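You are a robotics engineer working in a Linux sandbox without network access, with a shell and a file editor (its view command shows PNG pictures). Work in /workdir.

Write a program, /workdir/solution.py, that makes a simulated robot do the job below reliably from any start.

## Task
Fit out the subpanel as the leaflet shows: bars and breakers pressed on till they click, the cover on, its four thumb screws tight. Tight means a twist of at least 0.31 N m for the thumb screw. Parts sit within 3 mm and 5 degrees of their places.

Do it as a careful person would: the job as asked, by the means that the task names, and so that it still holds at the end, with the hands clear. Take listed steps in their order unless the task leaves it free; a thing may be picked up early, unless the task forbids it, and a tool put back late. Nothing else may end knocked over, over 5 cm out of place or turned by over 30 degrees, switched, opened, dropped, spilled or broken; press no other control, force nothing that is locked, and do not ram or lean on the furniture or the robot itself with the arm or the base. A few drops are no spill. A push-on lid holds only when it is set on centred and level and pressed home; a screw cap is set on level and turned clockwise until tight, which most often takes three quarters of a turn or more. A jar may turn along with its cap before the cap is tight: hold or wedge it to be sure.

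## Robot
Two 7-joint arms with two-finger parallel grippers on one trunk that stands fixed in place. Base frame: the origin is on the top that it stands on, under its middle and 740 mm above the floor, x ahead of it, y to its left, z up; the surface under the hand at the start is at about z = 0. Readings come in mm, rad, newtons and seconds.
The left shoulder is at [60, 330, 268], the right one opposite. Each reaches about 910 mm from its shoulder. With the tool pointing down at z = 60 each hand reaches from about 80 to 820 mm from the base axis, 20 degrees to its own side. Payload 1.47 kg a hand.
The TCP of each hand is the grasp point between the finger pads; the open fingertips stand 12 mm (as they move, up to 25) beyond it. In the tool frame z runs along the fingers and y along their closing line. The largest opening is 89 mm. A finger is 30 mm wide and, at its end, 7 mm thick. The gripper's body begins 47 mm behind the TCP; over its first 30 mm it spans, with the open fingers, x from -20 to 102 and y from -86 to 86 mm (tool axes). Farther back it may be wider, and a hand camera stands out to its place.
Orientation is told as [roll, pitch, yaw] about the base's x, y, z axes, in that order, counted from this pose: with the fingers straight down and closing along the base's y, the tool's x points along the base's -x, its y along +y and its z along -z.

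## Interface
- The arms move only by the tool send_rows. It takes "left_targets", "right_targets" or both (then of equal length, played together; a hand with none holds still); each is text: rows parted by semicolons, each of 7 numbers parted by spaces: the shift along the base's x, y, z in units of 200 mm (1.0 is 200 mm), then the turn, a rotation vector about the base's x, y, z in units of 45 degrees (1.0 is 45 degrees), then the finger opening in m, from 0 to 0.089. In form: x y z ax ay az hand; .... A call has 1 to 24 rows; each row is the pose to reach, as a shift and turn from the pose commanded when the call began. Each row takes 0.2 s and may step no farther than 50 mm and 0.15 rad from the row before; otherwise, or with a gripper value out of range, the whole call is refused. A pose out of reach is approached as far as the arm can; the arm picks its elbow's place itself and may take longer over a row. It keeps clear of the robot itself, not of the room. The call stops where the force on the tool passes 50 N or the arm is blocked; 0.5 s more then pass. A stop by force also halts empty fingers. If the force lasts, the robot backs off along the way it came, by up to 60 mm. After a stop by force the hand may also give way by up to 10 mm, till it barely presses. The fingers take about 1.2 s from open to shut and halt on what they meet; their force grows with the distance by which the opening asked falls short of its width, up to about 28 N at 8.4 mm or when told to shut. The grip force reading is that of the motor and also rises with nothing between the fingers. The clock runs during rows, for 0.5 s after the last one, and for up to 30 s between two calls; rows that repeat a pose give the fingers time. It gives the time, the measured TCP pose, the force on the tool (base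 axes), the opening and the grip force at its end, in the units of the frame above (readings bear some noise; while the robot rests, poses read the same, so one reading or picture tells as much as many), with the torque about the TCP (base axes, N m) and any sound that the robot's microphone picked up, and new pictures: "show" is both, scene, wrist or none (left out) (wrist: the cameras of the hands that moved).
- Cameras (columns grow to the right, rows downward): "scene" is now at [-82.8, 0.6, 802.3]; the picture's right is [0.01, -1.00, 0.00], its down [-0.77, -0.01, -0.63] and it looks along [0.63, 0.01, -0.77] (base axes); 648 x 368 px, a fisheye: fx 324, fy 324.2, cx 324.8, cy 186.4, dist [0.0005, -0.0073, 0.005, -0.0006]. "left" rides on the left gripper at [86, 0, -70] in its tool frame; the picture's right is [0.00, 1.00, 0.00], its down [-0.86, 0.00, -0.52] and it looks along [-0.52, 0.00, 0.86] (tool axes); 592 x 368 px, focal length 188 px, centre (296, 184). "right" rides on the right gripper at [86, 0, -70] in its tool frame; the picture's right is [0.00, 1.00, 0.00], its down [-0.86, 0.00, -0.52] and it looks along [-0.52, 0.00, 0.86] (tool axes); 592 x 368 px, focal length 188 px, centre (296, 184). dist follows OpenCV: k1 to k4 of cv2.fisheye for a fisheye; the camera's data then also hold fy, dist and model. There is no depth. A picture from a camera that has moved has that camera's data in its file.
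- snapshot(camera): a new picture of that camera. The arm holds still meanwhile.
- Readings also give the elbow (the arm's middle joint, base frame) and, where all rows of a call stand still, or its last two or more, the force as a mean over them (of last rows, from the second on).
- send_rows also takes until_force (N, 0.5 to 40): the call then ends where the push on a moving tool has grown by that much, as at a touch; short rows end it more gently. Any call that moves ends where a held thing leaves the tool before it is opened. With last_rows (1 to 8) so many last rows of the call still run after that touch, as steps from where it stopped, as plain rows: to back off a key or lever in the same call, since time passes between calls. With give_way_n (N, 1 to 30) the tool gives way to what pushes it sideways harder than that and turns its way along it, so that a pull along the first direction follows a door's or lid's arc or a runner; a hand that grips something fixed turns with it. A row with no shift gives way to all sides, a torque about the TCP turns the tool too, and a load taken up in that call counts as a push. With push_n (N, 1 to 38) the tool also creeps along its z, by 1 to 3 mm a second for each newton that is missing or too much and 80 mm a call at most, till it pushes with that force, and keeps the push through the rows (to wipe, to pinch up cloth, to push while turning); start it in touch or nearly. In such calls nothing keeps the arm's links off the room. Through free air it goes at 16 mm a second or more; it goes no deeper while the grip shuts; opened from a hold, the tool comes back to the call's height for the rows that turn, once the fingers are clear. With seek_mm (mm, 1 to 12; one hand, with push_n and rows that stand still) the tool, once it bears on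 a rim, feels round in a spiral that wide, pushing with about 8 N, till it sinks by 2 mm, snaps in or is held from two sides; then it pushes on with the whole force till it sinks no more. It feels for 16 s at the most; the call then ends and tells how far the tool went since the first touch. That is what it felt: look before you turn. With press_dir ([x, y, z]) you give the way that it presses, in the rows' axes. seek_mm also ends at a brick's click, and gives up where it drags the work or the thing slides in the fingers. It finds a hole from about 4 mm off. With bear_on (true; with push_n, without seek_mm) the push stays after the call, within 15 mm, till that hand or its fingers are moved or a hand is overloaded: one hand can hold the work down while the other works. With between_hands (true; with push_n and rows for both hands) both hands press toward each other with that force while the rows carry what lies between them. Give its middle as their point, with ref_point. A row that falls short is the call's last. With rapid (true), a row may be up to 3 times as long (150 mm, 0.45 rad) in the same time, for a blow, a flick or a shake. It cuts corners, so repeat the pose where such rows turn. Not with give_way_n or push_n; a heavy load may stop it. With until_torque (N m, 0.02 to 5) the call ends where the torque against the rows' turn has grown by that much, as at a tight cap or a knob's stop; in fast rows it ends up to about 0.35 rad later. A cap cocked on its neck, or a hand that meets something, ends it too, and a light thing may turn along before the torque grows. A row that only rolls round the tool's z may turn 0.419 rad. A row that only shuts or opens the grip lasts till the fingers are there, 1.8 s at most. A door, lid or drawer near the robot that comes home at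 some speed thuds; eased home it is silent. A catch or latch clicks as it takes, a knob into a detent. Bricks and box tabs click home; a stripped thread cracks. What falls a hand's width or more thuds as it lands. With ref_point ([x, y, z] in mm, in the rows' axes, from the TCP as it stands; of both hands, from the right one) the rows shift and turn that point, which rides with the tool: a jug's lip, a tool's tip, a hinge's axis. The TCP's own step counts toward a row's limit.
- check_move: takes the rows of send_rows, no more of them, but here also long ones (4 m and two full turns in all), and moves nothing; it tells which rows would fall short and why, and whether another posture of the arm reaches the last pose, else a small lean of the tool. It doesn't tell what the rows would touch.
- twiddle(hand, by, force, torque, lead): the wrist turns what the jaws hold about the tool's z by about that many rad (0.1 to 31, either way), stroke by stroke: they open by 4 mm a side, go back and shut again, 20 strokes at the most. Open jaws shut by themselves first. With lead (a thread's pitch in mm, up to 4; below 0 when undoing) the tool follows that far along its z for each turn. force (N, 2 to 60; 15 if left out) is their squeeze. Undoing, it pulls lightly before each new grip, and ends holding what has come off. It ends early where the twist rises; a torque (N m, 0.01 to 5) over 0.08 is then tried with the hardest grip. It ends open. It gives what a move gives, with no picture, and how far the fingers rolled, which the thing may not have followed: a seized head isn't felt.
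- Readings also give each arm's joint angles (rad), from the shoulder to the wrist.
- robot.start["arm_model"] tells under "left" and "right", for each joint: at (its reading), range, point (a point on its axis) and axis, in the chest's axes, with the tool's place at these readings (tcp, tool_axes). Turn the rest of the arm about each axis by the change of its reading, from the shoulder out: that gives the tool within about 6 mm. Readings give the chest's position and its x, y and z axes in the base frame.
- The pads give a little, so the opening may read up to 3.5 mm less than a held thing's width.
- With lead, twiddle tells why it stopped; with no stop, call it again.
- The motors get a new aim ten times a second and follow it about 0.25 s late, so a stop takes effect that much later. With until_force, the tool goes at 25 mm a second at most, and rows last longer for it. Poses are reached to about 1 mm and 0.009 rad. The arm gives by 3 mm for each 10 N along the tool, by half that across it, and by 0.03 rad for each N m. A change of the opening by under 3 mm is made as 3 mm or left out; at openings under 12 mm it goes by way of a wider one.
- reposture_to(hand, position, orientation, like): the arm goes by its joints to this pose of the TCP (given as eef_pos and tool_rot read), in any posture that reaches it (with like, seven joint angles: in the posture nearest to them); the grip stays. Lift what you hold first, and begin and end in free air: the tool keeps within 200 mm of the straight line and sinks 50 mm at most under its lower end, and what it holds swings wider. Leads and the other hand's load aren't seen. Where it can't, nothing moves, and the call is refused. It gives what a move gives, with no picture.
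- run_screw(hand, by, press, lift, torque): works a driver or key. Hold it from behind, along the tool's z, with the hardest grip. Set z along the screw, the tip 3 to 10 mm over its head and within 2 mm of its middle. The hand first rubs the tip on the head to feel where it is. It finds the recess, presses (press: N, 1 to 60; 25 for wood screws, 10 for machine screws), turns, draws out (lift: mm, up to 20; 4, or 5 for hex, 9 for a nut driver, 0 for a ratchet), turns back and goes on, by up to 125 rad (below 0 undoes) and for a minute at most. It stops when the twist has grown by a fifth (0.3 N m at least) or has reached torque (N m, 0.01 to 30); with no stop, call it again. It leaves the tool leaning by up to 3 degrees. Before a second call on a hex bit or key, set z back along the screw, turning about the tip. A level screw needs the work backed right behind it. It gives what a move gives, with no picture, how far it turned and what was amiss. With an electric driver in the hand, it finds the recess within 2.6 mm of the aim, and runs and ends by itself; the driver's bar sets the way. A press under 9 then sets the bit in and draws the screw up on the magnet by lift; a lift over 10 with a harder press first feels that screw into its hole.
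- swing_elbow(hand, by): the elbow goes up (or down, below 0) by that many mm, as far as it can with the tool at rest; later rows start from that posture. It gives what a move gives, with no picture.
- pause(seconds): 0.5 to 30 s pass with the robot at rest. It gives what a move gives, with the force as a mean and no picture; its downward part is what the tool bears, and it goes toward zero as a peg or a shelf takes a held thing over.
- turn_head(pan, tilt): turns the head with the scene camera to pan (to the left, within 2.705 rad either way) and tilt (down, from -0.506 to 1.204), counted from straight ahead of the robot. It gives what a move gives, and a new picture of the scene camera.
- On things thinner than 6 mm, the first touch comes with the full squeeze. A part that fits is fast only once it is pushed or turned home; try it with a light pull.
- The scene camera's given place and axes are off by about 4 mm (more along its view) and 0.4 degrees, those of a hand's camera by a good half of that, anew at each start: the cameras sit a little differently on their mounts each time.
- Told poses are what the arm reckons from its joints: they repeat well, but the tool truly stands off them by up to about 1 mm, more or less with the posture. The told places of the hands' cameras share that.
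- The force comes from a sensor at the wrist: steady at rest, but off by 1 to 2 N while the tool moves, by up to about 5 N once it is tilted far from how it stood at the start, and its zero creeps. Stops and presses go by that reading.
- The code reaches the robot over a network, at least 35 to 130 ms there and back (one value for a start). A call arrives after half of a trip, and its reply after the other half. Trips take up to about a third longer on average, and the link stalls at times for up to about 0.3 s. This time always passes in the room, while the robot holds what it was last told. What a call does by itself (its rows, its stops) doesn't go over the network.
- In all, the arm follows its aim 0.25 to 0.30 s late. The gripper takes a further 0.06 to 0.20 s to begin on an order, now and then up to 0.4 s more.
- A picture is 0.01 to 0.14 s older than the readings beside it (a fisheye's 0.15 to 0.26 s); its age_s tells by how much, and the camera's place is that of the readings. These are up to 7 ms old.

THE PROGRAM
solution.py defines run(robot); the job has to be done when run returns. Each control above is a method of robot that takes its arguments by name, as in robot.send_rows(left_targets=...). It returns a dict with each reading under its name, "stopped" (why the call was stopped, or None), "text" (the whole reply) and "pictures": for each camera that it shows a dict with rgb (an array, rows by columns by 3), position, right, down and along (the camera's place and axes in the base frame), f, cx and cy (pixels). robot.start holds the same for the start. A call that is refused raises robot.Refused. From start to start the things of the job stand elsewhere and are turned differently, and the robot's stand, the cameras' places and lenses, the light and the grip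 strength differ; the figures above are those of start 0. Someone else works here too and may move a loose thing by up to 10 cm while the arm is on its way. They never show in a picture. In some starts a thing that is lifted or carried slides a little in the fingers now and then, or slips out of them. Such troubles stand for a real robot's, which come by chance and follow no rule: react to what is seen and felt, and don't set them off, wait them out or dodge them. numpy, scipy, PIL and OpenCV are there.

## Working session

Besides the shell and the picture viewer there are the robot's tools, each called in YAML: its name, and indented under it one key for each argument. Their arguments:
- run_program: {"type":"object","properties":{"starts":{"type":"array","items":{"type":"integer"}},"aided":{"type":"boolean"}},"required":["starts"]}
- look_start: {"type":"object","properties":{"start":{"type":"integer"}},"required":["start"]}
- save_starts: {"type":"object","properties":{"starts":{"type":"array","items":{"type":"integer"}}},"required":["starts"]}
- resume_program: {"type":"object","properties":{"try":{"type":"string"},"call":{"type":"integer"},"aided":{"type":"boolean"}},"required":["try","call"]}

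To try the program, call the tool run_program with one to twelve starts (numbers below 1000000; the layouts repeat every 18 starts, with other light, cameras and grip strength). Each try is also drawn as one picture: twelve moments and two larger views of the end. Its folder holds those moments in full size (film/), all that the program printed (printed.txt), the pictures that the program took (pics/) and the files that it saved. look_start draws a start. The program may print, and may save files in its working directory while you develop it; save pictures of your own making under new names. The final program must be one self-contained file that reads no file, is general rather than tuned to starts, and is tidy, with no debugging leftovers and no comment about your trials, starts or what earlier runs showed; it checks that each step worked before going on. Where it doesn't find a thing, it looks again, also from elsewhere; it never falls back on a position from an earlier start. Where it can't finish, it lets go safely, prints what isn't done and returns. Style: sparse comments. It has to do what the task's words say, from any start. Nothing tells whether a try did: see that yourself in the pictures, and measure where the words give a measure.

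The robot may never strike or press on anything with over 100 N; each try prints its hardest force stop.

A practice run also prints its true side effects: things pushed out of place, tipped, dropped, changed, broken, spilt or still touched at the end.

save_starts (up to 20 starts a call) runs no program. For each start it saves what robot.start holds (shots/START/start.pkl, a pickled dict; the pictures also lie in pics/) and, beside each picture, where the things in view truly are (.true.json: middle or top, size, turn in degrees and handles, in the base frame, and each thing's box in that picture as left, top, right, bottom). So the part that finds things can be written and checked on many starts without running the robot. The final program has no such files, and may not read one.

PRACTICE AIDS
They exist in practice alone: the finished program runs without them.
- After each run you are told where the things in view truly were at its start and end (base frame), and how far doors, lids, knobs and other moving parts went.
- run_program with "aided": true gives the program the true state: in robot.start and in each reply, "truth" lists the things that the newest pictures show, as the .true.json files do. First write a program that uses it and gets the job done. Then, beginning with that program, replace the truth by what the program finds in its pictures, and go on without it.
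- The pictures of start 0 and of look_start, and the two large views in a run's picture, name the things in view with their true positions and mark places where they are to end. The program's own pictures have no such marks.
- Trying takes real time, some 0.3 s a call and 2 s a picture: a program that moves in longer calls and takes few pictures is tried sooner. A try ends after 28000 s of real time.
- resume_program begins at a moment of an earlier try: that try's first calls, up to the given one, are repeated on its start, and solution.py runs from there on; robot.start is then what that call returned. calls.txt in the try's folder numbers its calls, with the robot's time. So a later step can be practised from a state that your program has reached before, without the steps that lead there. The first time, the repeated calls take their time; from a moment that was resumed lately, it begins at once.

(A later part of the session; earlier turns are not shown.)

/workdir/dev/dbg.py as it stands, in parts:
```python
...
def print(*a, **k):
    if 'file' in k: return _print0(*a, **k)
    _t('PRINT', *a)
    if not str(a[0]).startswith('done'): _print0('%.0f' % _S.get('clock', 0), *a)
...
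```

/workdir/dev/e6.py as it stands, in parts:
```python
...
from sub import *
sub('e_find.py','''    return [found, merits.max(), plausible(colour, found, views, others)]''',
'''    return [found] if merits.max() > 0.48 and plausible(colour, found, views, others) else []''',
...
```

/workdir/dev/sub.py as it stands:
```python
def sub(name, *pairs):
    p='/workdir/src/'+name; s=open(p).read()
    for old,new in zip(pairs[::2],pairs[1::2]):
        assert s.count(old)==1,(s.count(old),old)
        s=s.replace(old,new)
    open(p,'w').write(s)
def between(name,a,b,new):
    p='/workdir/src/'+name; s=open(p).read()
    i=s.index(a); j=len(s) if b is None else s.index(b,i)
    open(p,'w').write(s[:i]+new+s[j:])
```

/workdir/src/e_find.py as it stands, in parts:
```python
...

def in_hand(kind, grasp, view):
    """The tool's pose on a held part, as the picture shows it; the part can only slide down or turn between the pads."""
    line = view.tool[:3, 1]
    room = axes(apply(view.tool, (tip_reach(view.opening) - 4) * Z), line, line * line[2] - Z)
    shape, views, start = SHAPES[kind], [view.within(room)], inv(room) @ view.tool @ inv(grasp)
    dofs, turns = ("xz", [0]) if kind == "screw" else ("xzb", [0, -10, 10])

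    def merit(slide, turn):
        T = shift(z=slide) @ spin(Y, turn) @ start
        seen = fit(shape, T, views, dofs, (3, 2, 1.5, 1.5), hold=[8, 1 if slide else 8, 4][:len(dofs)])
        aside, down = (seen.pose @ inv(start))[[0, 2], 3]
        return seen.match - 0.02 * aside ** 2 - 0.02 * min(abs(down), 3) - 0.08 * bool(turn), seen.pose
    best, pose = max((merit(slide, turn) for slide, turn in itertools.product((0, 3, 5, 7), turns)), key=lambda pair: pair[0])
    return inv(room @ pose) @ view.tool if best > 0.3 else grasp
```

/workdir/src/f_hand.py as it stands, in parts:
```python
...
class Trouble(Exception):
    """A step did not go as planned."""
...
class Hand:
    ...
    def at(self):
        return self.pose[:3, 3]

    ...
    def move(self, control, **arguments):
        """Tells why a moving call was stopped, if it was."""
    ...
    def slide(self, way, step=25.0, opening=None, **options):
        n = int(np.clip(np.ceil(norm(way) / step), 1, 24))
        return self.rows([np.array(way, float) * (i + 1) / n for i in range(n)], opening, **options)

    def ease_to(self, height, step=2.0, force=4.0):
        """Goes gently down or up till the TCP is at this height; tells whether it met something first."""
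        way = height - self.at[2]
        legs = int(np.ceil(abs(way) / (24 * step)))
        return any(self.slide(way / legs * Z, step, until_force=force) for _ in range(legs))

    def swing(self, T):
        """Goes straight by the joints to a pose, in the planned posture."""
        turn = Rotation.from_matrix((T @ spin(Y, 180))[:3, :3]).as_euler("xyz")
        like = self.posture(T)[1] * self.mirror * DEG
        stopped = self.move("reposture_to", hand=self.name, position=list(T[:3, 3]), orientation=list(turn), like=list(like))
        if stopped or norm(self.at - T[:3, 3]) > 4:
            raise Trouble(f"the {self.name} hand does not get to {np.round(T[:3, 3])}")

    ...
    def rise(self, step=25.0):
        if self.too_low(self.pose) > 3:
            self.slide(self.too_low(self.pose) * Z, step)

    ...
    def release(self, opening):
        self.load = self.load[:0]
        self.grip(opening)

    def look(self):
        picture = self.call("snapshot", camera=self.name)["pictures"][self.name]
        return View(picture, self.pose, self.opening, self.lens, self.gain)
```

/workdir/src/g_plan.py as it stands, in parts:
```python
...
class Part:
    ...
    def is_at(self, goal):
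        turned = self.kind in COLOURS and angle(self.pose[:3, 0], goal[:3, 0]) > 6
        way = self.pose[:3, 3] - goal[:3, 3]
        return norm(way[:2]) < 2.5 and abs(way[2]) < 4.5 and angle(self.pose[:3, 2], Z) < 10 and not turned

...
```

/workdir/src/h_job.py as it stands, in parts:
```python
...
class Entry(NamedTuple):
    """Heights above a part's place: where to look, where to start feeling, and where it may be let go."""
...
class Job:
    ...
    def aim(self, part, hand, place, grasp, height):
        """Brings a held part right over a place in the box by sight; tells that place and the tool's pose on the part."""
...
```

```bash
cd /workdir && sed -n 1,330p src/h_job.py
```

```text
# ---------------------------------------------------------------- the job

class Entry(NamedTuple):
    """Heights above a part's place: where to look, where to start feeling, and where it may be let go."""
    look: float
    feel: float
    free: float


BREAKER_ENTRY, BAR_ENTRY, SCREW_ENTRY, TABLE_ENTRY = Entry(68, 47, 5), Entry(32, 9, 3.8), Entry(19, 10, 2.2), Entry(30, 8, 4)
NUDGES = (0.9, -0.9, 1.8, -1.8, 0, 2.7, -2.7)
COUNTS = {"green": 1, "red": 3, "blue": 3, "white": 2, "screw": 4, "copper": 1, "silver": 1}
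TWIST = 0.42
LOWEST_EYE = BOX_TOP + 55
LOOKOUTS = [(-130, -80), (-130, 80), (-130, 330)] + [(x, y) for x in (-30, 130) for y in (-520, -300, -80, 80, 330, 560)]


class Job:
    def __init__(self, robot):
        self.shared = shared = dict(robot.start, latched=0)
        self.left, self.right = self.hands = [Hand(robot, name, shared) for name in ("left", "right")]
        self.hand = self.left
        self.box = self.board = self.board_home = self.cover = None
        self.loose, self.fitted = [], []

    def known(self, but=None):
        things = [(BOX, self.box), (BOARD, self.board), (COVER, self.cover)]
        things += [(part.shape, part.pose) for part in self.fitted + self.loose if part is not but]
        return [(shape, T) for shape, T in things if T is not None]

    def missing(self, kind):
        return COUNTS[kind] - sum(part.kind == kind for part in self.fitted + self.loose)

    def use(self, hand):
        for other in self.hands:
            if other is not hand:
                other.park()
        self.hand = hand
        return hand

    def upright_at(self, point, yaws, ease=0.92):
        """The hand and the upright pose that are best for work at a point; the hand in use is preferred."""
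        choices = [(hand, pointing_down(point, yaw)) for hand in self.hands for yaw in yaws]

        def cost(choice):
            hand, T = choice
            strain = max(hand.strain(T), hand.strain(shift(z=hand.too_low(T)) @ T))
            return max(strain, ease) + 0.04 * (hand is not self.hand) + 0.003 * norm(rotvec(T @ inv(hand.pose)))
        return min(choices, key=cost)

    def view_from(self, hand, T):
        self.use(hand).travel(hand.within_reach(T), 89)
        return hand.look()

    # ------------------------------------------------------------ finding

    def prepare(self):
        self.right.unwind()
        self.left.unwind()
        for y in (60, -140, 260):
            overview = self.view_from(self.left, pointing_down((520, y, 330), 180))
            self.box = find_box(overview)
            if self.box is not None:
                break
        else:
            raise Trouble("the box was not found")
        self.calibrate(self.right)
        self.calibrate(self.left)
        views = [overview]
        for y in (330, 200, 460):
            views.append(self.view_from(self.left, pointing_down((500, self.box[1, 3] + y, 300), 180)))
            self.board = find_board(views, self.known())
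            if self.board is not None:
                self.survey()
                self.board_home = self.board[:3, 3]
                return
        raise Trouble("the board with the parts was not found")

    def calibrate(self, hand):
        """Finds a hand camera's errors from several pictures of the empty box."""
        views = []
        for yaw, x, y, z, lean in ((180, -30, 0, 200, 0), (180, 10, 0, 150, 20), (90, 0, 40, 200, 0), (90, 0, 0, 130, 0), (30, 30, 0, 200, 0)):
            T = frame(self.box[:3, 3]) @ pointing_down((x, y * hand.side, z), yaw * hand.side) @ spin(Y, -lean)
            views.append(self.view_from(hand, T))
        found = fit(BOX_MARKS, self.box, views, "xyc", (10, 8, 6, 4, 3), lens=hand.lens)
        found = fit(BOX, found.pose, views, "xyc", (3, 2, 1.5, 1.5), lens=hand.lens)
        if found.match < 0.5:
            raise Trouble(f"the {hand.name} camera does not make out the box")
        self.box = found.pose
        balance(views[0], self.box)

    def survey(self, keep=None):
        """Looks the board over and lists the loose parts anew."""
        places = ((-60, 0, 200, 180), (80, 130, 190, 180), (80, -110, 190, 180), (110, -60, 190, 90))
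        views = [self.view_from(self.left, frame(self.board[:3, 3]) @ pointing_down(place[:3], place[3])) for place in places]
        self.loose = [part for part in self.loose if part is keep or self.in_box(part.middle)]
        levels = Relief(self.known()).levels
        for kind in COUNTS:
            if kind == "screw":
                board = find_board(views[:3], [thing for thing in self.known() if thing[0] is not BOARD])
                self.board = self.board if board is None else board
            count = self.missing(kind)
            if count > 0:
                self.loose += [Part(kind, f.pose, kind in COLOURS and f.match > 0.55 and f.pose[2, 2] > 0.999)
                               for f in find_parts(kind, count, views, self.known(), levels)]

    def in_box(self, point, margin=0.0):
        return bool((abs(apply(inv(self.box), point)[:2]) < BOX_HALF + margin).all())

    def on_board(self, point):
        return point[2] > BOARD_TOP - 1 and bool((abs(apply(inv(self.board), point)[:2]) < BOARD_HALF + 25).all())

    def track_box(self, view, wide=False, more=()):
        """Follows the box, with all that is in it, to where a picture shows it."""
        if view.eye[2] < LOWEST_EYE:
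            return True
        shape, start = (BOX, self.box) if self.cover is None else (COVER, self.cover)
        others = [(part.shape, part.pose) for part in self.fitted + list(more)]
        places = itertools.product((-75, 0, 75), (-75, 0, 75), range(-16, 17, 2)) if wide else [(0, 0, 0)]
        guesses = [start @ shift(x, y) @ spin(Z, yaw) for x, y, yaw in places]
        seen = fit(shape, start, [view], "xyc", (3, 2, 1.5, 1.5), others)
        if seen.match < 0.6:
            seen = max(seen, best_fit(shape, guesses, [view], 38 if wide else 6, "xyc", others=others), key=lambda f: f.match)
        if seen.match < 0.4:
            return False
        moved = seen.pose @ inv(start)
        for part in self.fitted + [part for part in self.loose if self.in_box(part.middle) and part not in more]:
            part.pose = moved @ part.pose
        self.box, self.cover = moved @ self.box, None if self.cover is None else seen.pose
        return True

    def refind_box(self):
        for y in (0, 60, -60):
            hand, T = self.upright_at(self.box[:3, 3] + (-20, y, 240), [180])
            if self.track_box(self.view_from(hand, T), wide=True):
                return
        raise Trouble("the box is not where it was")

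    def close_views(self, point, known):
        """Pictures of a point, one after the other, from different sides on which nothing hides it."""
        hand, _ = self.upright_at(point + 60 * Z, [180])
        rim = point + np.array([(0, 0, 0), (10, 0, 0), (-10, 0, 0), (0, 10, 0), (0, -10, 0)])
        yaws = np.arange(0, 360, 30)
        poses = [hand.within_reach(pointing_down((*point[:2], max(point[2] + 75, 130)), yaw)) for yaw in yaws]
        costs = np.zeros(len(yaws))
        for k, T in enumerate(poses):
            eye = apply(T, (86, 0, -70))
            hidden = sum(shape.hides(apply(inv(P), eye), apply(inv(P), rim), -0.5).sum() for shape, P in nearby(known, point))
            costs[k] = hidden + norm((T[:3, 3] - point)[:2]) / 40 + 50 * (hand.strain(T) > 1) + 0.1 * norm(rotvec(T @ inv(hand.pose)))
        for _ in range(4):
            k = costs.argmin()
            yield self.view_from(hand, poses[k])
            costs += np.interp(abs(wrap(yaws - yaws[k])), [0, 30, 60, 90, 120, 150], [20, 8, 4, 0, 0, 1])

    def inspect(self, kind, point, guess=None):
        """Looks closely for a part at or near a point; one that shows only at a distance is looked at again."""
        known = self.known()
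        levels = Relief(known).levels
        for _ in range(2):
            shots, views = self.close_views(point, known), []
            for _ in range(2):
                views += itertools.islice(shots, 2)
                found = find_parts(kind, 1, views, known, levels, guess, self.in_box(point, 40))
                if found and found[0].match > 0.6:
                    break
            else:
                found += find_tumbled(kind, views, known, point) if kind in COLOURS else []
            if not found:
                return None
            part = Part(kind, max(found, key=lambda f: f.match).pose)
            if norm((part.middle - point)[:2]) < 35:
                break
            point, guess = part.middle, part.pose
        self.loose.append(part)
        return part

    def hunt(self, kind, point):
        """Searches the table and the box for a part, beginning near a point."""
        tried = []
        lookouts = [self.box[:3, 3] + (x, y, 210) for x, y in LOOKOUTS]
        for lookout in sorted(lookouts, key=lambda lookout: norm(lookout - point)):
            view = self.view_from(*self.upright_at(lookout, [180]))
            marks = sorted(seeds(kind, view, self.known(), self.in_box(lookout, 50)), key=lambda seed: -seed[0])
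            fresh = (mark for _, mark, _ in marks if all(norm((mark - other)[:2]) > 45 for other in tried))
            for mark in itertools.islice(fresh, 2):
                tried.append(mark)
                with suppress(Trouble):
                    found = self.inspect(kind, mark)
                    if found:
                        return found
        return None

    def refind(self, part):
        """Looks for a part where it was last thought to be; if it is not there, things around it may have moved too."""
        self.loose.remove(part)
        found = self.inspect(part.kind, part.middle, part.pose)
        if found and norm(found.middle - part.middle) < 12:
            found.failed, found.doubted = part.failed, part.doubted
        elif not found or self.on_board(found.middle):
            self.survey(keep=found)
            self.loose = [other for other in self.loose if other.sure or other.kind != part.kind or norm(other.middle - part.middle) > 8]
        return found or (self.hunt(part.kind, part.middle) if self.missing(part.kind) else None)

    def locate(self, kind, goal, part):
        """A loose part of this kind whose pose is known well, if possible the one last handled."""
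        for _ in range(4):
            if part not in self.loose:
                parts = [part for part in self.loose if part.kind == kind]
                part = min(parts, key=lambda p: norm(p.middle - goal[:3, 3]) + 50 * p.turns_needed, default=None)
            if part is None:
                self.survey()
                part = self.hunt(kind, self.board[:3, 3]) if all(other.kind != kind for other in self.loose) else None
            elif not part.sure:
                part = self.refind(part)
            if part:
                return part
        return None

    # ------------------------------------------------------------ moving parts

    def free_holes(self):
        holes = [self.box @ shift(x, y, SCREW_REST) for x, y in SCREW_HOLES]
        return [T for T in holes if not any(part.is_at(T) for part in self.fitted + self.loose)]

    def resting_places(self, part, turns, relief, hand):
        """Poses on open ground near the board or the box where a part may be set down for this hand, with their costs."""
        grid = np.vstack([self.board[:3, 3] + [(x, y, 0) for x in range(-100, 141, 20) for y in range(-100, 241, 20)],
                          self.box[:3, 3] + [(150, y, 0) for y in range(-80, 161, 20)]])
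        room = relief.room(grid) - (25 if part.kind == "screw" else 52)
        strain = hand.strain(np.array([pointing_down(point + 140 * Z, 180) for point in grid]))
        stretch = (np.linalg.norm((grid - hand.shoulder)[:, :2], axis=1) - 430).clip(0) / 10 * (turns > 0)
        costs = 0.1 * (60 - room).clip(0) + 3 * (-room).clip(0) + np.linalg.norm(grid - part.middle, axis=1) / 100 + stretch
        costs[(room < (0 if part.kind == "screw" else -24)) | (strain > 0.98)] = np.inf
        targets, extras = [], []
        for _ in range(5):
            point, cost = grid[costs.argmin()], costs.min()
            costs[np.linalg.norm(grid - point, axis=1) < 70] = np.inf
            level = float(relief.height[relief.cells(point)])
            for rest, yaw in itertools.product(part.rests(turns) if cost < np.inf else [], range(0, 360, 15)):
                T = resting(part.shape, spin(Z, yaw) @ rest)
                T = frame((point - part.shape.middle(T)) * [1, 1, 0] + level * Z) @ T
                if relief.room(apply(T, part.shape.skin[0])).min() > 4:
                    targets.append(T)
                    extras.append(cost)
        if turns == 1 and targets:
            nexts = np.array([[axes(part.shape.middle(T) + 8 * Z, side * np.cross(T[:3, 2], Z), -Z - 1.2 * T[:3, 2]) @ shift(z=-22)
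                               for T in targets] for side in (1, -1)])
            later = [effort(hand, poses, 90) + 50 * (relief.margins_kept(poses, body_points(40)) < 4) for poses in nexts]
            extras += np.min(later, 0).clip(0, 60) - 15
        return targets, extras

    def plan(self, part, goal):
        """A move straight to the goal or, failing that, to where the part can be taken better."""
        others = self.known(but=part)
        here = Relief(others)
        yaws = range(0, 360, 15) if part.kind == "screw" else (0, 180) if part.kind in BAR_PLACES else (0,)
        finisher = min(self.hands, key=lambda hand: norm(hand.shoulder - goal[:3, 3]))
        options = []
        if part.kind not in COLOURS or angle(part.pose[:3, 2], Z) < 12:
            options.append((0, [goal @ spin(Z, yaw) for yaw in yaws], 0, here))
        if part.kind in COLOURS and options:
            # Between two neighbours the fingers cannot follow a breaker all the way: it slides down the last bit.
            options.append((12, [goal], 0, Relief([(shape, T if shape is BOX else shift(z=-MOST_DROP) @ T) for shape, T in others])))
        if part.kind == "screw" and not (part.turns_needed == 0 and self.in_box(part.middle)):
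            holes = [T for T in self.free_holes() if finisher.strain(T @ pointing_down((0, 0, 100), 180)) < 1]
            options.append((8, [T @ spin(Z, yaw) for T in holes for yaw in yaws], 0, here))
        for turns, hand in itertools.product(range(part.turns_needed + 1), self.hands):
            taker = finisher if turns == part.turns_needed == 0 and not part.failed else self.left
            cost = 60 + 30 * turns + 80 * (turns == part.turns_needed) + 60 * (hand is not taker)
            options.append((cost, *self.resting_places(part, turns, here, hand), here))
        best = None
        for (cost, targets, extras, relief), hand in itertools.product(options, self.hands):
            extras = np.add(extras, cost + 4 * (hand is not self.hand))
            best = plan_move(hand, part, np.array(targets), extras, here, relief, best.cost if best else np.inf) or best
        return best

    def push_free(self, part, goal, limit):
        """Slides a hemmed-in part, or the board beside it, if that makes a move cheaper than `limit`; tells whether it did."""
        def displace(parts, way):
            for other in parts:
                other.pose = frame(way) @ other.pose
            self.board = self.board if part in parts else frame(way) @ self.board

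        hand, others = min(self.hands, key=lambda hand: norm(hand.shoulder - part.middle)), self.known(but=part)
        riders = [other for other in self.loose if other is not part and self.on_board(other.middle)]
        aboard = [self.board] + [other.pose for other in riders]
        fixed = Relief([thing for thing in self.known() if all(thing[1] is not T for T in aboard)])
        around, beside = Relief(others), Relief([thing for thing in self.known() if thing[0] is not BOARD])
        options = [(*push, [part]) for push in itertools.islice(pushes(hand, part.shape, part.pose, (30, 50, 80, 120), 1, around, around), 8)]
        options += [(cost + 30, T, way, riders) for cost, T, way in pushes(hand, BOARD, self.board, (20,), 8, fixed, beside)
                    if norm(self.board[:3, 3] + way - self.board_home) < 42]
        best = None
        for cost, T, way, parts in options:
            displace(parts, way)
            move = self.plan(part, goal)
            displace(parts, -way)
            if move and move.cost + cost / 2 < limit:
                limit, best = move.cost + cost / 2, (T, way, parts)
        if best is None:
            return False
        T, way, parts = best
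        self.use(hand).travel(shift(z=40) @ T, 0)
        if hand.ease_to(T[2, 3]):
            raise Trouble("the fingers met something")
        displace(parts, way)
        part.sure = False
        hand.slide(way + 5 * unit(way), 2.5, until_force=8 if part in parts else 28)
        hand.slide(-3 * unit(way))
        if part not in parts:
            self.survey(keep=part)
        return True

    def pick(self, part, move):
        """Takes a part up and tells the tool's pose on it."""
        hand = self.use(move.hand)
        hand.travel(shift(z=45) @ part.pose @ move.grasp, move.opening)
        views, others = [hand.look()], nearby(self.known(but=part), part.middle)
        dofs = "xy" if part.kind == "screw" else "xyc"
        seen = best_fit(part.shape, [part.pose], views, 4, dofs, (3, 2, 1.5, 1.5), others)
        if seen.match > 0.35 and norm(part.shape.middle(seen.pose) - part.middle) < 4.5:
            part.pose = seen.pose
        elif not part.doubted and len(views[0].outline(part.shape, part.pose, others)[0]) > 20:
            part.doubted = True
            raise Trouble("it is not where it was")
        T = part.pose @ move.grasp
        part.failed.append(T)
        hand.swing(shift(z=42) @ T)
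        if hand.ease_to(T[2, 3]) and hand.at[2] > T[2, 3] + 2:
```

```bash
cd /workdir && sed -n 331,650p src/h_job.py
```

```text
            raise Trouble("the fingers met something")
        hand.grip(0)
        if abs(hand.opening - move.width) > 2.5:
            raise Trouble(f"the fingers closed to {hand.opening} mm, not {move.width}")
        grasp = inv(part.pose) @ T @ frame((inv(T) @ hand.pose)[:3, 3] * [1, 0, 1])
        hand.hold(part.shape, grasp)
        return grasp

    def lift(self, hand):
        """Draws a held thing gently off its place, giving way sideways where it sticks."""
        height = hand.at[2] + 14
        for _ in range(4):
            rest = hand.force
            if not hand.ease_to(height, 1.5, 5):
                hand.rise(12)
                return
            hand.slide(0.3 * (hand.force - rest) * [1, 1, 0] - Z)
        raise Trouble("it sticks where it is")

    def aim(self, part, hand, place, grasp, height):
        """Brings a held part right over a place in the box by sight; tells that place and the tool's pose on the part."""
        for _ in range(3):
            view = hand.look()
            held = in_hand(part.kind, grasp, view)
            hand.hold(part.shape, held)
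            part.pose = hand.pose @ inv(held)
            if not self.track_box(view, more=[part]):
                raise Trouble("the box does not show where it was")
            target = self.box @ place
            if part.kind == "screw" and view.eye[2] > LOWEST_EYE:
                hole = fit(COVER_HOLE, target, [view], "xy", (3, 2, 1.5), [(part.shape, part.pose)])
                target = hole.pose if hole.match > 0.45 and norm((hole.pose - target)[:3, 3]) < 2.5 else target
            T = shift(z=height) @ target @ held
            near = norm(rotvec(T @ inv(hand.pose))) < 0.05 and norm((T[:3, 3] - hand.at)[:2]) < 4
            hand.swing(T)
            if near:
                break
        return target, held

    def feel_in(self, part, hand, T, entry, stop=-2.0):
        """Lowers a held part till the tool is `stop` above T, feeling for the way in where it catches."""
        def arrived():
            hand.ease_to(T[2, 3] + stop, 1.4 if entry is BREAKER_ENTRY else 1.0)
            return hand.at[2] - T[2, 3] < max(entry.free, stop + 1.5)
        if hand.ease_to(T[2, 3] + entry.feel, 4, 5):
            return False
        if arrived():
            return True
        if entry is BREAKER_ENTRY:
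            for nudge in NUDGES:
                aside = (T[:3, 3] + nudge * self.box[:3, 1] - hand.at) * [1, 1, 0]
                hand.rows([2 * Z, 2 * Z + aside])
                if arrived():
                    return True
        elif entry is not TABLE_ENTRY:
            for _ in range(2):
                hand.seek()
                if hand.at[2] - T[2, 3] < entry.free:
                    return True
        return False

    def put(self, part, move, grasp):
        """Sets a held part down at the move's target."""
        hand, target, in_box = move.hand, move.target, self.in_box(move.target[:3, 3])
        entry = SCREW_ENTRY if part.kind == "screw" else BAR_ENTRY if part.kind in BAR_PLACES else BREAKER_ENTRY
        entry, place, held, stop = entry if in_box else TABLE_ENTRY, inv(self.box) @ target, grasp, -2.0
        hand.travel(shift(z=entry.look) @ target @ grasp)
        for _ in range(2):
            if in_box:
                target, held = self.aim(part, hand, place, grasp, entry.look)
            else:
                held = in_hand(part.kind, grasp, hand.look())
                hand.swing(shift(z=entry.look) @ target @ held)
            T = target @ held
            if entry is BREAKER_ENTRY:
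                stop = clearance(Relief([(other.shape, other.pose) for other in self.fitted]), T, move)
            if self.feel_in(part, hand, T, entry, stop):
                hand.release(move.release)
                part.pose, part.sure, part.failed, part.doubted = target, in_box, [], False
                return
            hand.ease_to(T[2, 3] + entry.look, 3, 8)
        raise Trouble("it does not go into its place")

    def carry(self, part, move):
        """Takes a part to the move's target or, failing that, back to where it was."""
        part.sure, hand = False, move.hand
        grasp = self.pick(part, move)
        origin = part.pose
        try:
            self.lift(hand)
            try:
                self.put(part, move, grasp)
            except Slipped:
                raise
            except Trouble:
                part.pose = origin
                hand.travel(shift(z=20) @ origin @ grasp)
                in_hole = part.kind == "screw" and part.turns_needed == 0
                self.feel_in(part, hand, origin @ grasp, SCREW_ENTRY if in_hole else TABLE_ENTRY)
                hand.release(move.opening)
                raise
        except Slipped:
            part.pose, part.failed = hand.pose @ inv(grasp), []
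            below = Relief(self.known(but=part)).levels(part.middle)[0]
            part.pose = shift(z=below - apply(part.pose, part.shape.points)[:, 2].min()) @ part.pose
            for other in self.loose:
                other.sure &= norm(other.middle - part.middle) > 110
            raise

    def bring_nearer(self, part, goal):
        move = self.plan(part, goal)
        cost = move.cost if move else np.inf
        if cost > AWKWARD and not part.is_at(goal) and self.push_free(part, goal, cost):
            return
        if move:
            self.carry(part, move)
        elif not part.is_at(goal):
            raise Trouble("there is no room to grasp it")

    def let_go(self):
        """Sets down what a hand holds, opens it a little and lifts it clear."""
        hand = self.hand
        if len(hand.load):
            with suppress(Slipped):
                hand.ease_to(hand.at[2] - apply(hand.pose, hand.load)[:, 2].min(), 2)
        if hand.asked < 3 < hand.opening:
            hand.release(hand.opening + 6)
        hand.rise()

    # ------------------------------------------------------------ fastening

    def press_on(self, part):
        """Presses a bar, or a breaker beside its toggle, with shut fingertips."""
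        spot, turn = ((0, 0, BAR_TOP), 90) if part.kind in BAR_PLACES else ((-19, 0, BREAKER_TOP), 0)
        yaw = heading(self.box[:3, 0]) + turn
        self.hand.rise()
        hand, T = self.upright_at(apply(part.pose, spot) + tip_reach(0) * Z, (yaw, yaw + 180))
        self.use(hand).travel(shift(z=16) @ T, 0)
        sits = hand.ease_to(T[2, 3] - 4, 1.2) and hand.at[2] < T[2, 3] + 5
        if sits:
            hand.press(T[2, 3] - 5)
        hand.slide((0, 0, 30))
        if not sits:
            raise Trouble("it does not sit in its place")

    def press_home(self, *more):
        """Presses the nearest bars and breakers till each of them has been heard to latch; one may spring up again."""
        parts = [part for part in self.fitted + list(more) if part.kind != "screw"]
        centre = more[0].middle if more else self.hand.at
        for part in sorted(parts, key=lambda part: norm(part.middle - centre)):
            if self.shared["latched"] < len(parts) and (self.cover is None or part.kind in COLOURS):
                self.press_on(part)
        if self.shared["latched"] < len(parts):
            raise Trouble("it did not click")

    def tighten(self, part):
        """Turns a screw that stands in its hole down till it is tight, and checks that its knob has come down."""
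        self.hand.rise()
        point = apply(part.pose, (0, 0, 16.5 + tip_reach(25)))
        hand = min(self.hands, key=lambda hand: norm(hand.shoulder - point))
        T = pointing_down(point, heading(point - hand.shoulder) + 270)
        self.use(hand).travel(shift(z=30) @ T, 37)
        seen = fit(part.shape, part.pose, [hand.look()], "xy", (3, 2, 1.5, 1.5))
        pose = seen.pose if seen.match > 0.45 and norm((seen.pose - part.pose)[:3, 3]) < 2.5 else part.pose
        T = frame((pose - part.pose)[:3, 3]) @ T
        for sunk in (0, 1.2, 2.4, 2.4, 2.4):
            hand.swing(shift(z=20) @ T)
            if hand.ease_to(T[2, 3] - sunk) and hand.at[2] > T[2, 3] + 2:
                raise Trouble("the fingers met something")
            stopped = hand.move("twiddle", hand=hand.name, by=3 * np.pi - 0.02, force=15, torque=TWIST, lead=0.8)
            hand.grip(37)
            hand.slide((0, 0, 24), 12)
            if stopped:
                break
        hand.swing(shift(z=30) @ T)
        seen = fit(part.shape, shift(z=-2) @ pose, [hand.look()], "z", (4, 3, 2, 1.5, 1.5))
        if "torque asked for" not in (stopped or "") or (seen.match > 0.45 and seen.pose[2, 3] > SCREW_REST - 1.2):
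            raise Trouble("it does not turn down tight")

    def install(self, kind, place):
        """Brings a part of this kind to a place in the box and fastens it there."""
        part, misfit = None, False
        for _ in range(16):
            try:
                part = self.locate(kind, self.box @ place, part)
                if part is None:
                    break
                if misfit or not part.is_at(self.box @ place):
                    misfit = False
                    self.bring_nearer(part, self.box @ place)
                if part.is_at(self.box @ place):
                    part.pose, part.sure, misfit = self.box @ place, False, True
                    self.tighten(part) if kind == "screw" else self.press_home(part)
                    self.loose.remove(part)
                    self.fitted.append(part)
                    return
            except Trouble as why:
                print(f"{kind}: {why}; trying again")
                if part:
                    part.sure = False
                self.let_go()
                if self.in_box(self.hand.at, 30) or "box" in str(why):
                    self.refind_box()
        raise Trouble("it could not be fitted" if part else "it was not found")

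    # ------------------------------------------------------------ the cover

    def locate_cover(self, guess):
        """The cover's pose, from a search and then from two pictures right above it."""
        known = [thing for thing in self.known() if thing[0] is BOX]
        places = [self.box[:3, 3] + (x, y, 0) for x, y in ((0, -370), (0, -200), (0, -520), (0, 0))]
        for place in places if guess is None else [guess[:3, 3]] + places:
            views = [self.view_from(self.right, pointing_down((place[0] - 20, place[1], 300), 180))]
            on_box = self.in_box(place, 60)
            cover = find_cover(views, [] if on_box else known, 65 if on_box else 20, [] if guess is None else [guess])
            if cover is not None:
                views.append(self.view_from(self.right, pointing_down(cover[:3, 3] + (0, 20, 190), -90)))
                seen = fit(COVER, cover, views, "xyzabc", (6, 4, 3, 2, 1.5))
                if seen.match > 0.45:
                    return seen.pose
        return None

    def cover_in_hand(self, grasp):
        """The tool's pose on the held cover, which may have sagged about the line between the pads."""
        def merit(seen):
            return seen.match - 0.015 * norm(apply(seen.pose @ grasp, pivot) - pivot)

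        pivot = 15 * Z
        for least in (0.6, 0.55, 0.45):
            view = self.right.look()
            views = [view.within(view.tool)]
            sagged = [about(inv(grasp), pivot, spin(Y, sag)) for sag in range(-8, 49, 4)]
            rough = max((fit(COVER, T, views, "xyzabc", (8, 6, 4, 3, 2, 1.5)) for T in sagged), key=merit)
            seen = max((fit(COVER, rough.pose @ shift(y=y), views, "xyzabc", (5, 3, 2, 1.5)) for y in range(-16, 17, 4)), key=merit)
            if seen.match > least:
                self.right.hold(COVER, inv(seen.pose))
                return inv(seen.pose)
        raise Trouble("it does not show in the hand")

    def pick_cover(self, cover, seat):
        """Takes the cover where a handle bends down, so that it cannot swing about the handle."""
        hand = self.right
        grasps = np.array([pointing_down((a * HANDLE[0], b * 46, COVER_THICK + 1 + tip_reach(10)), -90 * b) for a in (1, -1) for b in (1, -1)])
        grasp = grasps[(effort(hand, cover @ grasps, 100) + effort(hand, seat @ grasps, 60)).argmin()]
        hand.travel(shift(z=50) @ cover @ grasp, 36)
        seen = fit(COVER, cover, [hand.look()], "xyc", (5, 4, 3, 2, 1.5))
        if seen.match < 0.45:
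            raise Trouble("it is not where it was")
        T = seen.pose @ grasp
        hand.swing(shift(z=45) @ T)
        if hand.ease_to(T[2, 3]) and hand.at[2] > T[2, 3] + 3:
            raise Trouble("the fingers met something")
        hand.grip(0)
        if not 6 < hand.opening < 14:
            raise Trouble("the handle is not between the fingers")
        hand.hold(COVER, grasp)
        self.lift(hand)
        return self.cover_in_hand(grasp)

    def put_cover(self, grasp, place):
        """Carries the cover high enough for it to sag on the way, levels it and lowers it round the breakers."""
        hand = self.right
        hand.slide((0, 0, max(0, 290 - hand.at[2])), 8)
        hand.swing(shift(z=150) @ self.box @ place @ grasp)
        for n, nudge in enumerate(((0, 0), (0, 0), (0, 1.2), (0, -1.2), (1, 0), (-1, 0))):
            for height in (110, 60, 34, 26)[2 * bool(n):]:
                grasp = self.cover_in_hand(grasp)
                T = shift(*nudge) @ self.box @ place @ grasp
                hand.swing(shift(z=height) @ T)
            hand.ease_to(T[2, 3] - 3, 1.0)
            if hand.at[2] - T[2, 3] < 4:
                hand.release(30)
                return
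            hand.ease_to(T[2, 3] + 34, 2, 8)
        raise Trouble("it does not go round the breakers")

    def install_cover(self):
        cover = None
        self.track_box(self.view_from(self.right, pointing_down(self.box[:3, 3] + (0, 20, 190), -90)))
        for _ in range(8):
            try:
                cover = self.locate_cover(cover)
                if cover is None:
                    break
                place = shift(z=BOX_TOP) @ spin(Z, 180 * (angle(self.box[:3, 0], cover[:3, 0]) > 90))
                seat = self.box @ place
                if abs(apply(cover, COVER.points) - apply(seat, COVER.points)).max() < 3:
                    self.cover = seat
                    return
                self.put_cover(self.pick_cover(cover, seat), place)
                cover = seat
            except Trouble as why:
                print(f"cover: {why}; trying again")
                self.let_go()
        raise Trouble("it could not be put on" if cover is not None else "it was not found")


def run(robot):
    job = Job(robot)
    steps = [("finding the box and the parts", job.prepare)]
    steps += [(f"{metal} bar", partial(job.install, metal, shift(*at, BAR_SEAT))) for metal, at in BAR_PLACES.items()]
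    steps += [(f"{colour} breaker in slot {int(slot)}", partial(job.install, colour, shift(0, (slot - 5.5) * SLOT_PITCH, BREAKER_SEAT)))
              for colour, slot in BREAKER_STEPS]
    steps += [("cover", job.install_cover)]
    steps += [(f"thumb screw {n}", partial(job.install, "screw", shift(*at, SCREW_REST))) for n, at in enumerate(SCREW_HOLES, 1)]
    steps += [("all breakers latched", job.press_home)]
    try:
        while steps:
            steps[0][1]()
            print("done:", steps.pop(0)[0])
    except Trouble as why:
        print(f"{steps[0][0]}: {why}")
        print("not done:", ", ".join(name for name, _ in steps))
    with suppress(Trouble):
        job.let_go()
        job.hand.park()
```

```bash
cd /workdir && cat > /tmp/e1.py <<'EOF'
import sys; sys.path.insert(0,'dev')
from sub import sub, between
sub('src/f_hand.py', '''    def swing(self, T):
''', '''    def draw_out(self):
        """Draws a held thing gently off its place, giving way sideways where it sticks; tells whether it came free."""
        height = self.at[2] + 14
        for _ in range(4):
            rest = self.force
            if not self.ease_to(height, 1.5, 5):
                return True
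            self.slide(0.3 * (self.force - rest) * [1, 1, 0] - Z)
        return False

    def lift(self):
        if not self.draw_out():
            raise Trouble("it sticks where it is")
        self.rise(12)

    def swing(self, T):
''')
between('src/h_job.py', '    def lift(self, hand):', '    def aim(self', '')
EOF
cat dev/sub.py; cat dev/w12.py; python3 -c "
import json,glob
d=json.load(open(sorted(glob.glob('shots/16/pics/*scene.true.json'))[0]))
for t in (d if isinstance(d,list) else d.get('things',d)):
    if 'bar' in str(t.get('name','')): print(t)
"; ls runs | tail -30
```

```text
def sub(name, *pairs):
    p='/workdir/src/'+name; s=open(p).read()
    for old,new in zip(pairs[::2],pairs[1::2]):
        assert s.count(old)==1,(s.count(old),old)
        s=s.replace(old,new)
    open(p,'w').write(s)
def between(name,a,b,new):
    p='/workdir/src/'+name; s=open(p).read()
    i=s.index(a); j=len(s) if b is None else s.index(b,i)
    open(p,'w').write(s[:i]+new+s[j:])
import sys; sys.path.insert(0,'/workdir/dev')
from data import *
load_src(globals())
run=sys.argv[1]; L=getlog('runs/'+run); S=pickle.load(open('runs/%s/states.pkl'%run,'rb')); ims=[]
for t in eval(sys.argv[2]):
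    s=[s for s in S if s['what']=='inspect' and s['look']<len(L) and L[s['look']]['clock']<=t][-1]
    ls=[l for l in L[s['look']:s['look']+4] if 'inspect' in l['tag']]; V=views(globals(),ls,True)
    known=[(BOX,s['box']),(BOARD,s['board'])]+[(COVER,s['cover'])]*(s['cover'] is not None)+[(SHAPES[k],T) for k,T in s['fitted']]+[(SHAPES[p[0]],p[1]) for p in s['loose']]
    r=find_parts(s['kind'],1,V,known,Relief(known).levels,s['guess'],len(sys.argv)>3); sh=SHAPES[s['kind']]
    print(t,len(V),[('%.2f'%f.match,sh.middle(f.pose),f.pose[:3,2],f.pose[:3,1]) for f in r])
    T=r[0].pose if r else frame(s['point'])
    ims+=[draw(globals(),v,[(sh,T)],2,(180,130)) for v in V]+[np.zeros((260,360,3),np.uint8)]*(4-len(V))
sheet(ims,4)
{'name': 'neutral bar', 'centre': [704.0, 185.0, 6.0], 'size': [92.0, 12.0, 12.0], 'yaw': 93.0, 'tilt': 90, 'foot_top_z': [0.0, 12.0], 'box': [176, 104, 201, 115]}
{'name': 'ground bar', 'centre': [652.0, 60.0, 23.0], 'size': [92.0, 12.0, 12.0], 'yaw': -95.0, 'tilt': 22, 'foot_top_z': [0.0, 45.0], 'box': [211, 103, 239, 112]}
020_start17
020_start2
020_start3
020_start5
020_start7
020_start9
021_start5
022_start0
022_start10
022_start12
022_start13
022_start15
022_start5
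022_start6
022_start8
023_start6
024_start6
025_start6
026_start0
027_start0
028_start100
028_start101
028_start102
028_start103
028_start104
028_start105
028_start106
028_start107
028_start108
028_start109
```

```bash
cd /workdir && cat > /tmp/e1.py <<'EOF'
import sys; sys.path.insert(0,'dev')
from sub import sub, between
sub('f_hand.py', '''    def swing(self, T):
''', '''    def draw_out(self):
        """Draws a held thing gently off its place, giving way sideways where it sticks; tells whether it came free."""
        height = self.at[2] + 14
        for _ in range(4):
            rest = self.force
            if not self.ease_to(height, 1.5, 5):
                return True
            self.slide(0.3 * (self.force - rest) * [1, 1, 0] - Z)
        return False

    def lift(self):
        if not self.draw_out():
            raise Trouble("it sticks where it is")
        self.rise(12)

    def swing(self, T):
''')
between('h_job.py', '    def lift(self, hand):', '    def aim(self', '')
sub('h_job.py', '''            self.lift(hand)
            try:''', '''            hand.lift()
            try:''', '''        self.lift(hand)
        return self.cover_in_hand''', '''        hand.lift()
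        return self.cover_in_hand''',
'Entry(19, 10, 2.2)', 'Entry(19, 10, 3.2)',
'''        for _ in range(2):
            if in_box:
                target, held = self.aim(part, hand, place, grasp, entry.look)
            else:
                held = in_hand(part.kind, grasp, hand.look())
''', '''        for first in (True, False):
            if in_box:
                target, held = self.aim(part, hand, place, grasp, entry.look)
            else:
                held = in_hand(part.kind, grasp, hand.look(), may_turn=first)
''',
'''            if self.feel_in(part, hand, T, entry, stop):
                hand.release(move.release)
                part.pose, part.sure, part.failed, part.doubted = target, in_box, [], False
                return
''', '''            seated = self.feel_in(hand, T, entry, stop)
            if seated or not hand.draw_out():
                hand.release(move.release)
                part.pose, part.sure, part.failed, part.doubted = target, in_box and seated, [], False
                return
''',
'def feel_in(self, part, hand, T,', 'def feel_in(self, hand, T,',
'self.feel_in(part, hand, origin', 'self.feel_in(hand, origin',
'''                if part.is_at(self.box @ place):
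                    part.pose, part.sure, misfit''', '''                if part.sure and part.is_at(self.box @ place):
                    part.pose, part.sure, misfit''')
sub('e_find.py', 'def in_hand(kind, grasp, view):', 'def in_hand(kind, grasp, view, may_turn=True):',
 '''("xz", [0]) if kind == "screw" else''', '''("xz", [0]) if kind == "screw" or not may_turn else''')
EOF
python3 /tmp/e1.py; grep -n "part.sure" src/h_job.py; dev/tr.sh 028_start106 100 700 top | head -60
```

```text
215:            elif not part.sure:
308:        part.sure = False
399:                part.pose, part.sure, part.failed, part.doubted = target, in_box and seated, [], False
406:        part.sure, hand = False, move.hand
511:                if part.sure and part.is_at(self.box @ place):
512:                    part.pose, part.sure, misfit = self.box @ place, False, True
520:                    part.sure = False
 110 #63 found green 4 [('0.63', '[412.1 289.9 17.7] tilt 0 yaw -1.2')] cpu 0
 110 #63 found copper 4 [('0.73', '[646 62.4 14.9] tilt 20 yaw 0.8')] cpu 1
 110 #63 SURVEY cpu 8 board [518.4 199.1 0 ] tilt 0 yaw -0.9
 110 #63 silver [708 186.3 5.9] tilt 90 yaw 13.0
 110 #63 green [412.1 289.9 17.7] tilt 0 yaw -1.2
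 110 #63 red [522 91.5 17.7] tilt 0 yaw -1.1
 110 #63 red [406.5 93.6 17.7] tilt 0 yaw -0.7
 110 #63 red [524.6 199.2 17.7] tilt 0 yaw -1.4
 110 #63 blue [526.1 253.3 17.7] tilt 0 yaw -1.2
 110 #63 blue [523.1 145.2 17.7] tilt 0 yaw -1.1
 110 #63 blue [409.8 220.4 17.7] tilt 0 yaw -1.3
 110 #63 white [527.7 306.9 17.7] tilt 0 yaw -1.5
 110 #63 white [407.8 157 17.7] tilt 0 yaw -1.4
 110 #63 screw [609.2 226.7 6.7] tilt 0 yaw -0.9
 110 #63 screw [608 167.3 6.7] tilt 0 yaw -0.2
 110 #63 screw [607 108 6.7] tilt 0 yaw 2.6
 110 #63 screw [393.4 111.2 0 ] tilt 0 yaw 0.0
 110 #63 copper [646 62.4 14.9] tilt 20 yaw 0.8
 123 #67 found silver 2 [('0.58', '[707.6 186 5.9] tilt 90 yaw 6.7')] cpu 2
 134 #71 found silver 4 [('0.60', '[696.9 185.8 5 ] tilt 80 yaw 1.5')] cpu 1
 134 #71 INSPECT silver [702.2 186 5.9] -> [696.9 185.8 5 ] tilt 80 yaw 1.5 cpu 3
 134 #71 PLAN none silver [696.9 185.8 5 ] tilt 80 yaw 1.5 cpu 1.4
 134 #71 PUSH silver
 134 #71 PLAN none silver [695.2 215.7 5 ] tilt 80 yaw 1.5 cpu 1.4
 134 #71 PLAN none silver [698.6 155.8 5 ] tilt 80 yaw 1.5 cpu 1.4
 134 #71 PLAN none silver [694 235.7 5 ] tilt 80 yaw 1.5 cpu 1.5
 134 #71 PLAN none silver [699.8 135.9 5 ] tilt 80 yaw 1.5 cpu 1.3
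 134 #71 PLAN none silver [692.3 265.7 5 ] tilt 80 yaw 1.5 cpu 1.4
 134 #71 PLAN none silver [701.5 105.9 5 ] tilt 80 yaw 1.5 cpu 1.2
 134 #71 PLAN none silver [690 305.6 5 ] tilt 80 yaw 1.5 cpu 1.3
 134 #71 PRINT silver: there is no room to grasp it; trying again
 134 #71 LET GO
 156 #75 found silver 2 [('0.72', '[708.6 185.2 7.5] tilt 98 yaw -160.5')] cpu 0
 156 #75 INSPECT silver [702.6 186.1 6 ] -> [708.6 185.2 7.5] tilt 98 yaw -160.5 cpu 1
 156 #75 PLAN none silver [708.6 185.2 7.5] tilt 98 yaw -160.5 cpu 1.3
 156 #75 PUSH silver
 156 #75 PLAN none silver [706.7 215.2 7.5] tilt 98 yaw -160.5 cpu 1.3
 156 #75 PLAN silver [710.6 155.3 7.5] tilt 98 yaw -160.5 -> [459.9 433.5 5.9] tilt 90 yaw -75.0 left cost 268 w 12 op 18 rel 22 g [23.6 -9 5.8] leans 9 7 cpu 1.1
 156 #75 PLAN none silver [705.4 235.1 7.5] tilt 98 yaw -160.5 cpu 1.6
 156 #75 PLAN silver [711.8 135.3 7.5] tilt 98 yaw -160.5 -> [624.2 439.1 45.8] tilt 90 yaw -90.0 left cost 248 w 12 op 18 rel 22 g [25.1 14.4 5.8] leans 22 68 cpu 1.0
 156 #75 PLAN none silver [703.5 265.1 7.5] tilt 98 yaw -160.5 cpu 1.5
 156 #75 PLAN silver [700.9 305 7.5] tilt 98 yaw -160.5 -> [481.3 434.1 5.9] tilt 90 yaw -60.0 left cost 231 w 12 op 24 rel 22 g [22.2 42 5.8] leans 8 0 cpu 1.3
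 193 #87 found silver 2 [('0.59', '[694.6 304 11.6] tilt 180 yaw -176.7')] cpu 0
 203 #91 found silver 4 [('0.58', '[701 305.9 5.9] tilt 90 yaw 179.5')] cpu 1
 203 #91 INSPECT silver [695.2 304.6 6.7] -> [701 305.9 5.9] tilt 90 yaw 179.5 cpu 2
 203 #91 PLAN silver [701 305.9 5.9] tilt 90 yaw 179.5 -> [472.8 437.6 5.9] tilt 90 yaw -165.0 left cost 290 w 12 op 24 rel 22 g [23.6 43 5.8] leans 7 7 cpu 0.8
 203 #91 PUSH silver
 203 #91 PLAN silver [699.1 335.8 5.9] tilt 90 yaw 179.5 -> [476.9 444.7 5.9] tilt 90 yaw 105.0 left cost 268 w 12 op 24 rel 22 g [23.6 9 5.8] leans 7 8 cpu 0.7
 203 #91 PLAN none silver [702.9 275.9 5.9] tilt 90 yaw 179.5 cpu 1.2
 203 #91 PLAN silver [697.8 355.8 5.9] tilt 90 yaw 179.5 -> [482.5 443.2 5.9] tilt 90 yaw 45.0 left cost 283 w 12 op 24 rel 22 g [23.6 -8 5.8] leans 7 8 cpu 0.8
 203 #91 PLAN none silver [704.2 256 5.9] tilt 90 yaw 179.5 cpu 1.2
 203 #91 PLAN silver [695.9 385.7 5.9] tilt 90 yaw 179.5 -> [642.5 443.2 45.8] tilt 90 yaw 135.0 left cost 330 w 12 op 24 rel 22 g [25.1 2.6 5.8] leans 23 68 cpu 0.7
 203 #91 PLAN silver [693.3 425.6 5.9] tilt 90 yaw 179.5 -> [642.5 443.2 45.8] tilt 90 yaw 135.0 left cost 333 w 12 op 24 rel 22 g [ 25.1 -31.4 5.8] leans 23 68 cpu 0.6
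 240 #103 found silver 2 [('0.58', '[698.9 330.2 6.7] tilt 83 yaw 2.3')] cpu 1
 248 #107 found silver 4 [('0.58', '[698.2 336.4 5.9] tilt 90 yaw 16.2')] cpu 5
 248 #107 INSPECT silver [693.3 335.4 5.9] -> [698.2 336.4 5.9] tilt 90 yaw 16.2 cpu 6
 248 #107 PLAN silver [698.2 336.4 5.9] tilt 90 yaw 16.2 -> [476.9 444.7 5.9] tilt 90 yaw 105.0 left cost 231 w 12 op 24 rel 22 g [23.6 9 5.8] leans 7 8 cpu 0.7
 262 #111 fit pick d [ 0.1 -0.8 0 ] turn [ 0 0 0.1] m 0.56
 281 #119 in_hand d [ 0.1 0 -2.2] turn [0 10 0] m 0.53
 286 #123 in_hand d [ 0.1 0 -2.2] turn [0 9.9 0 ] m 0.58
```

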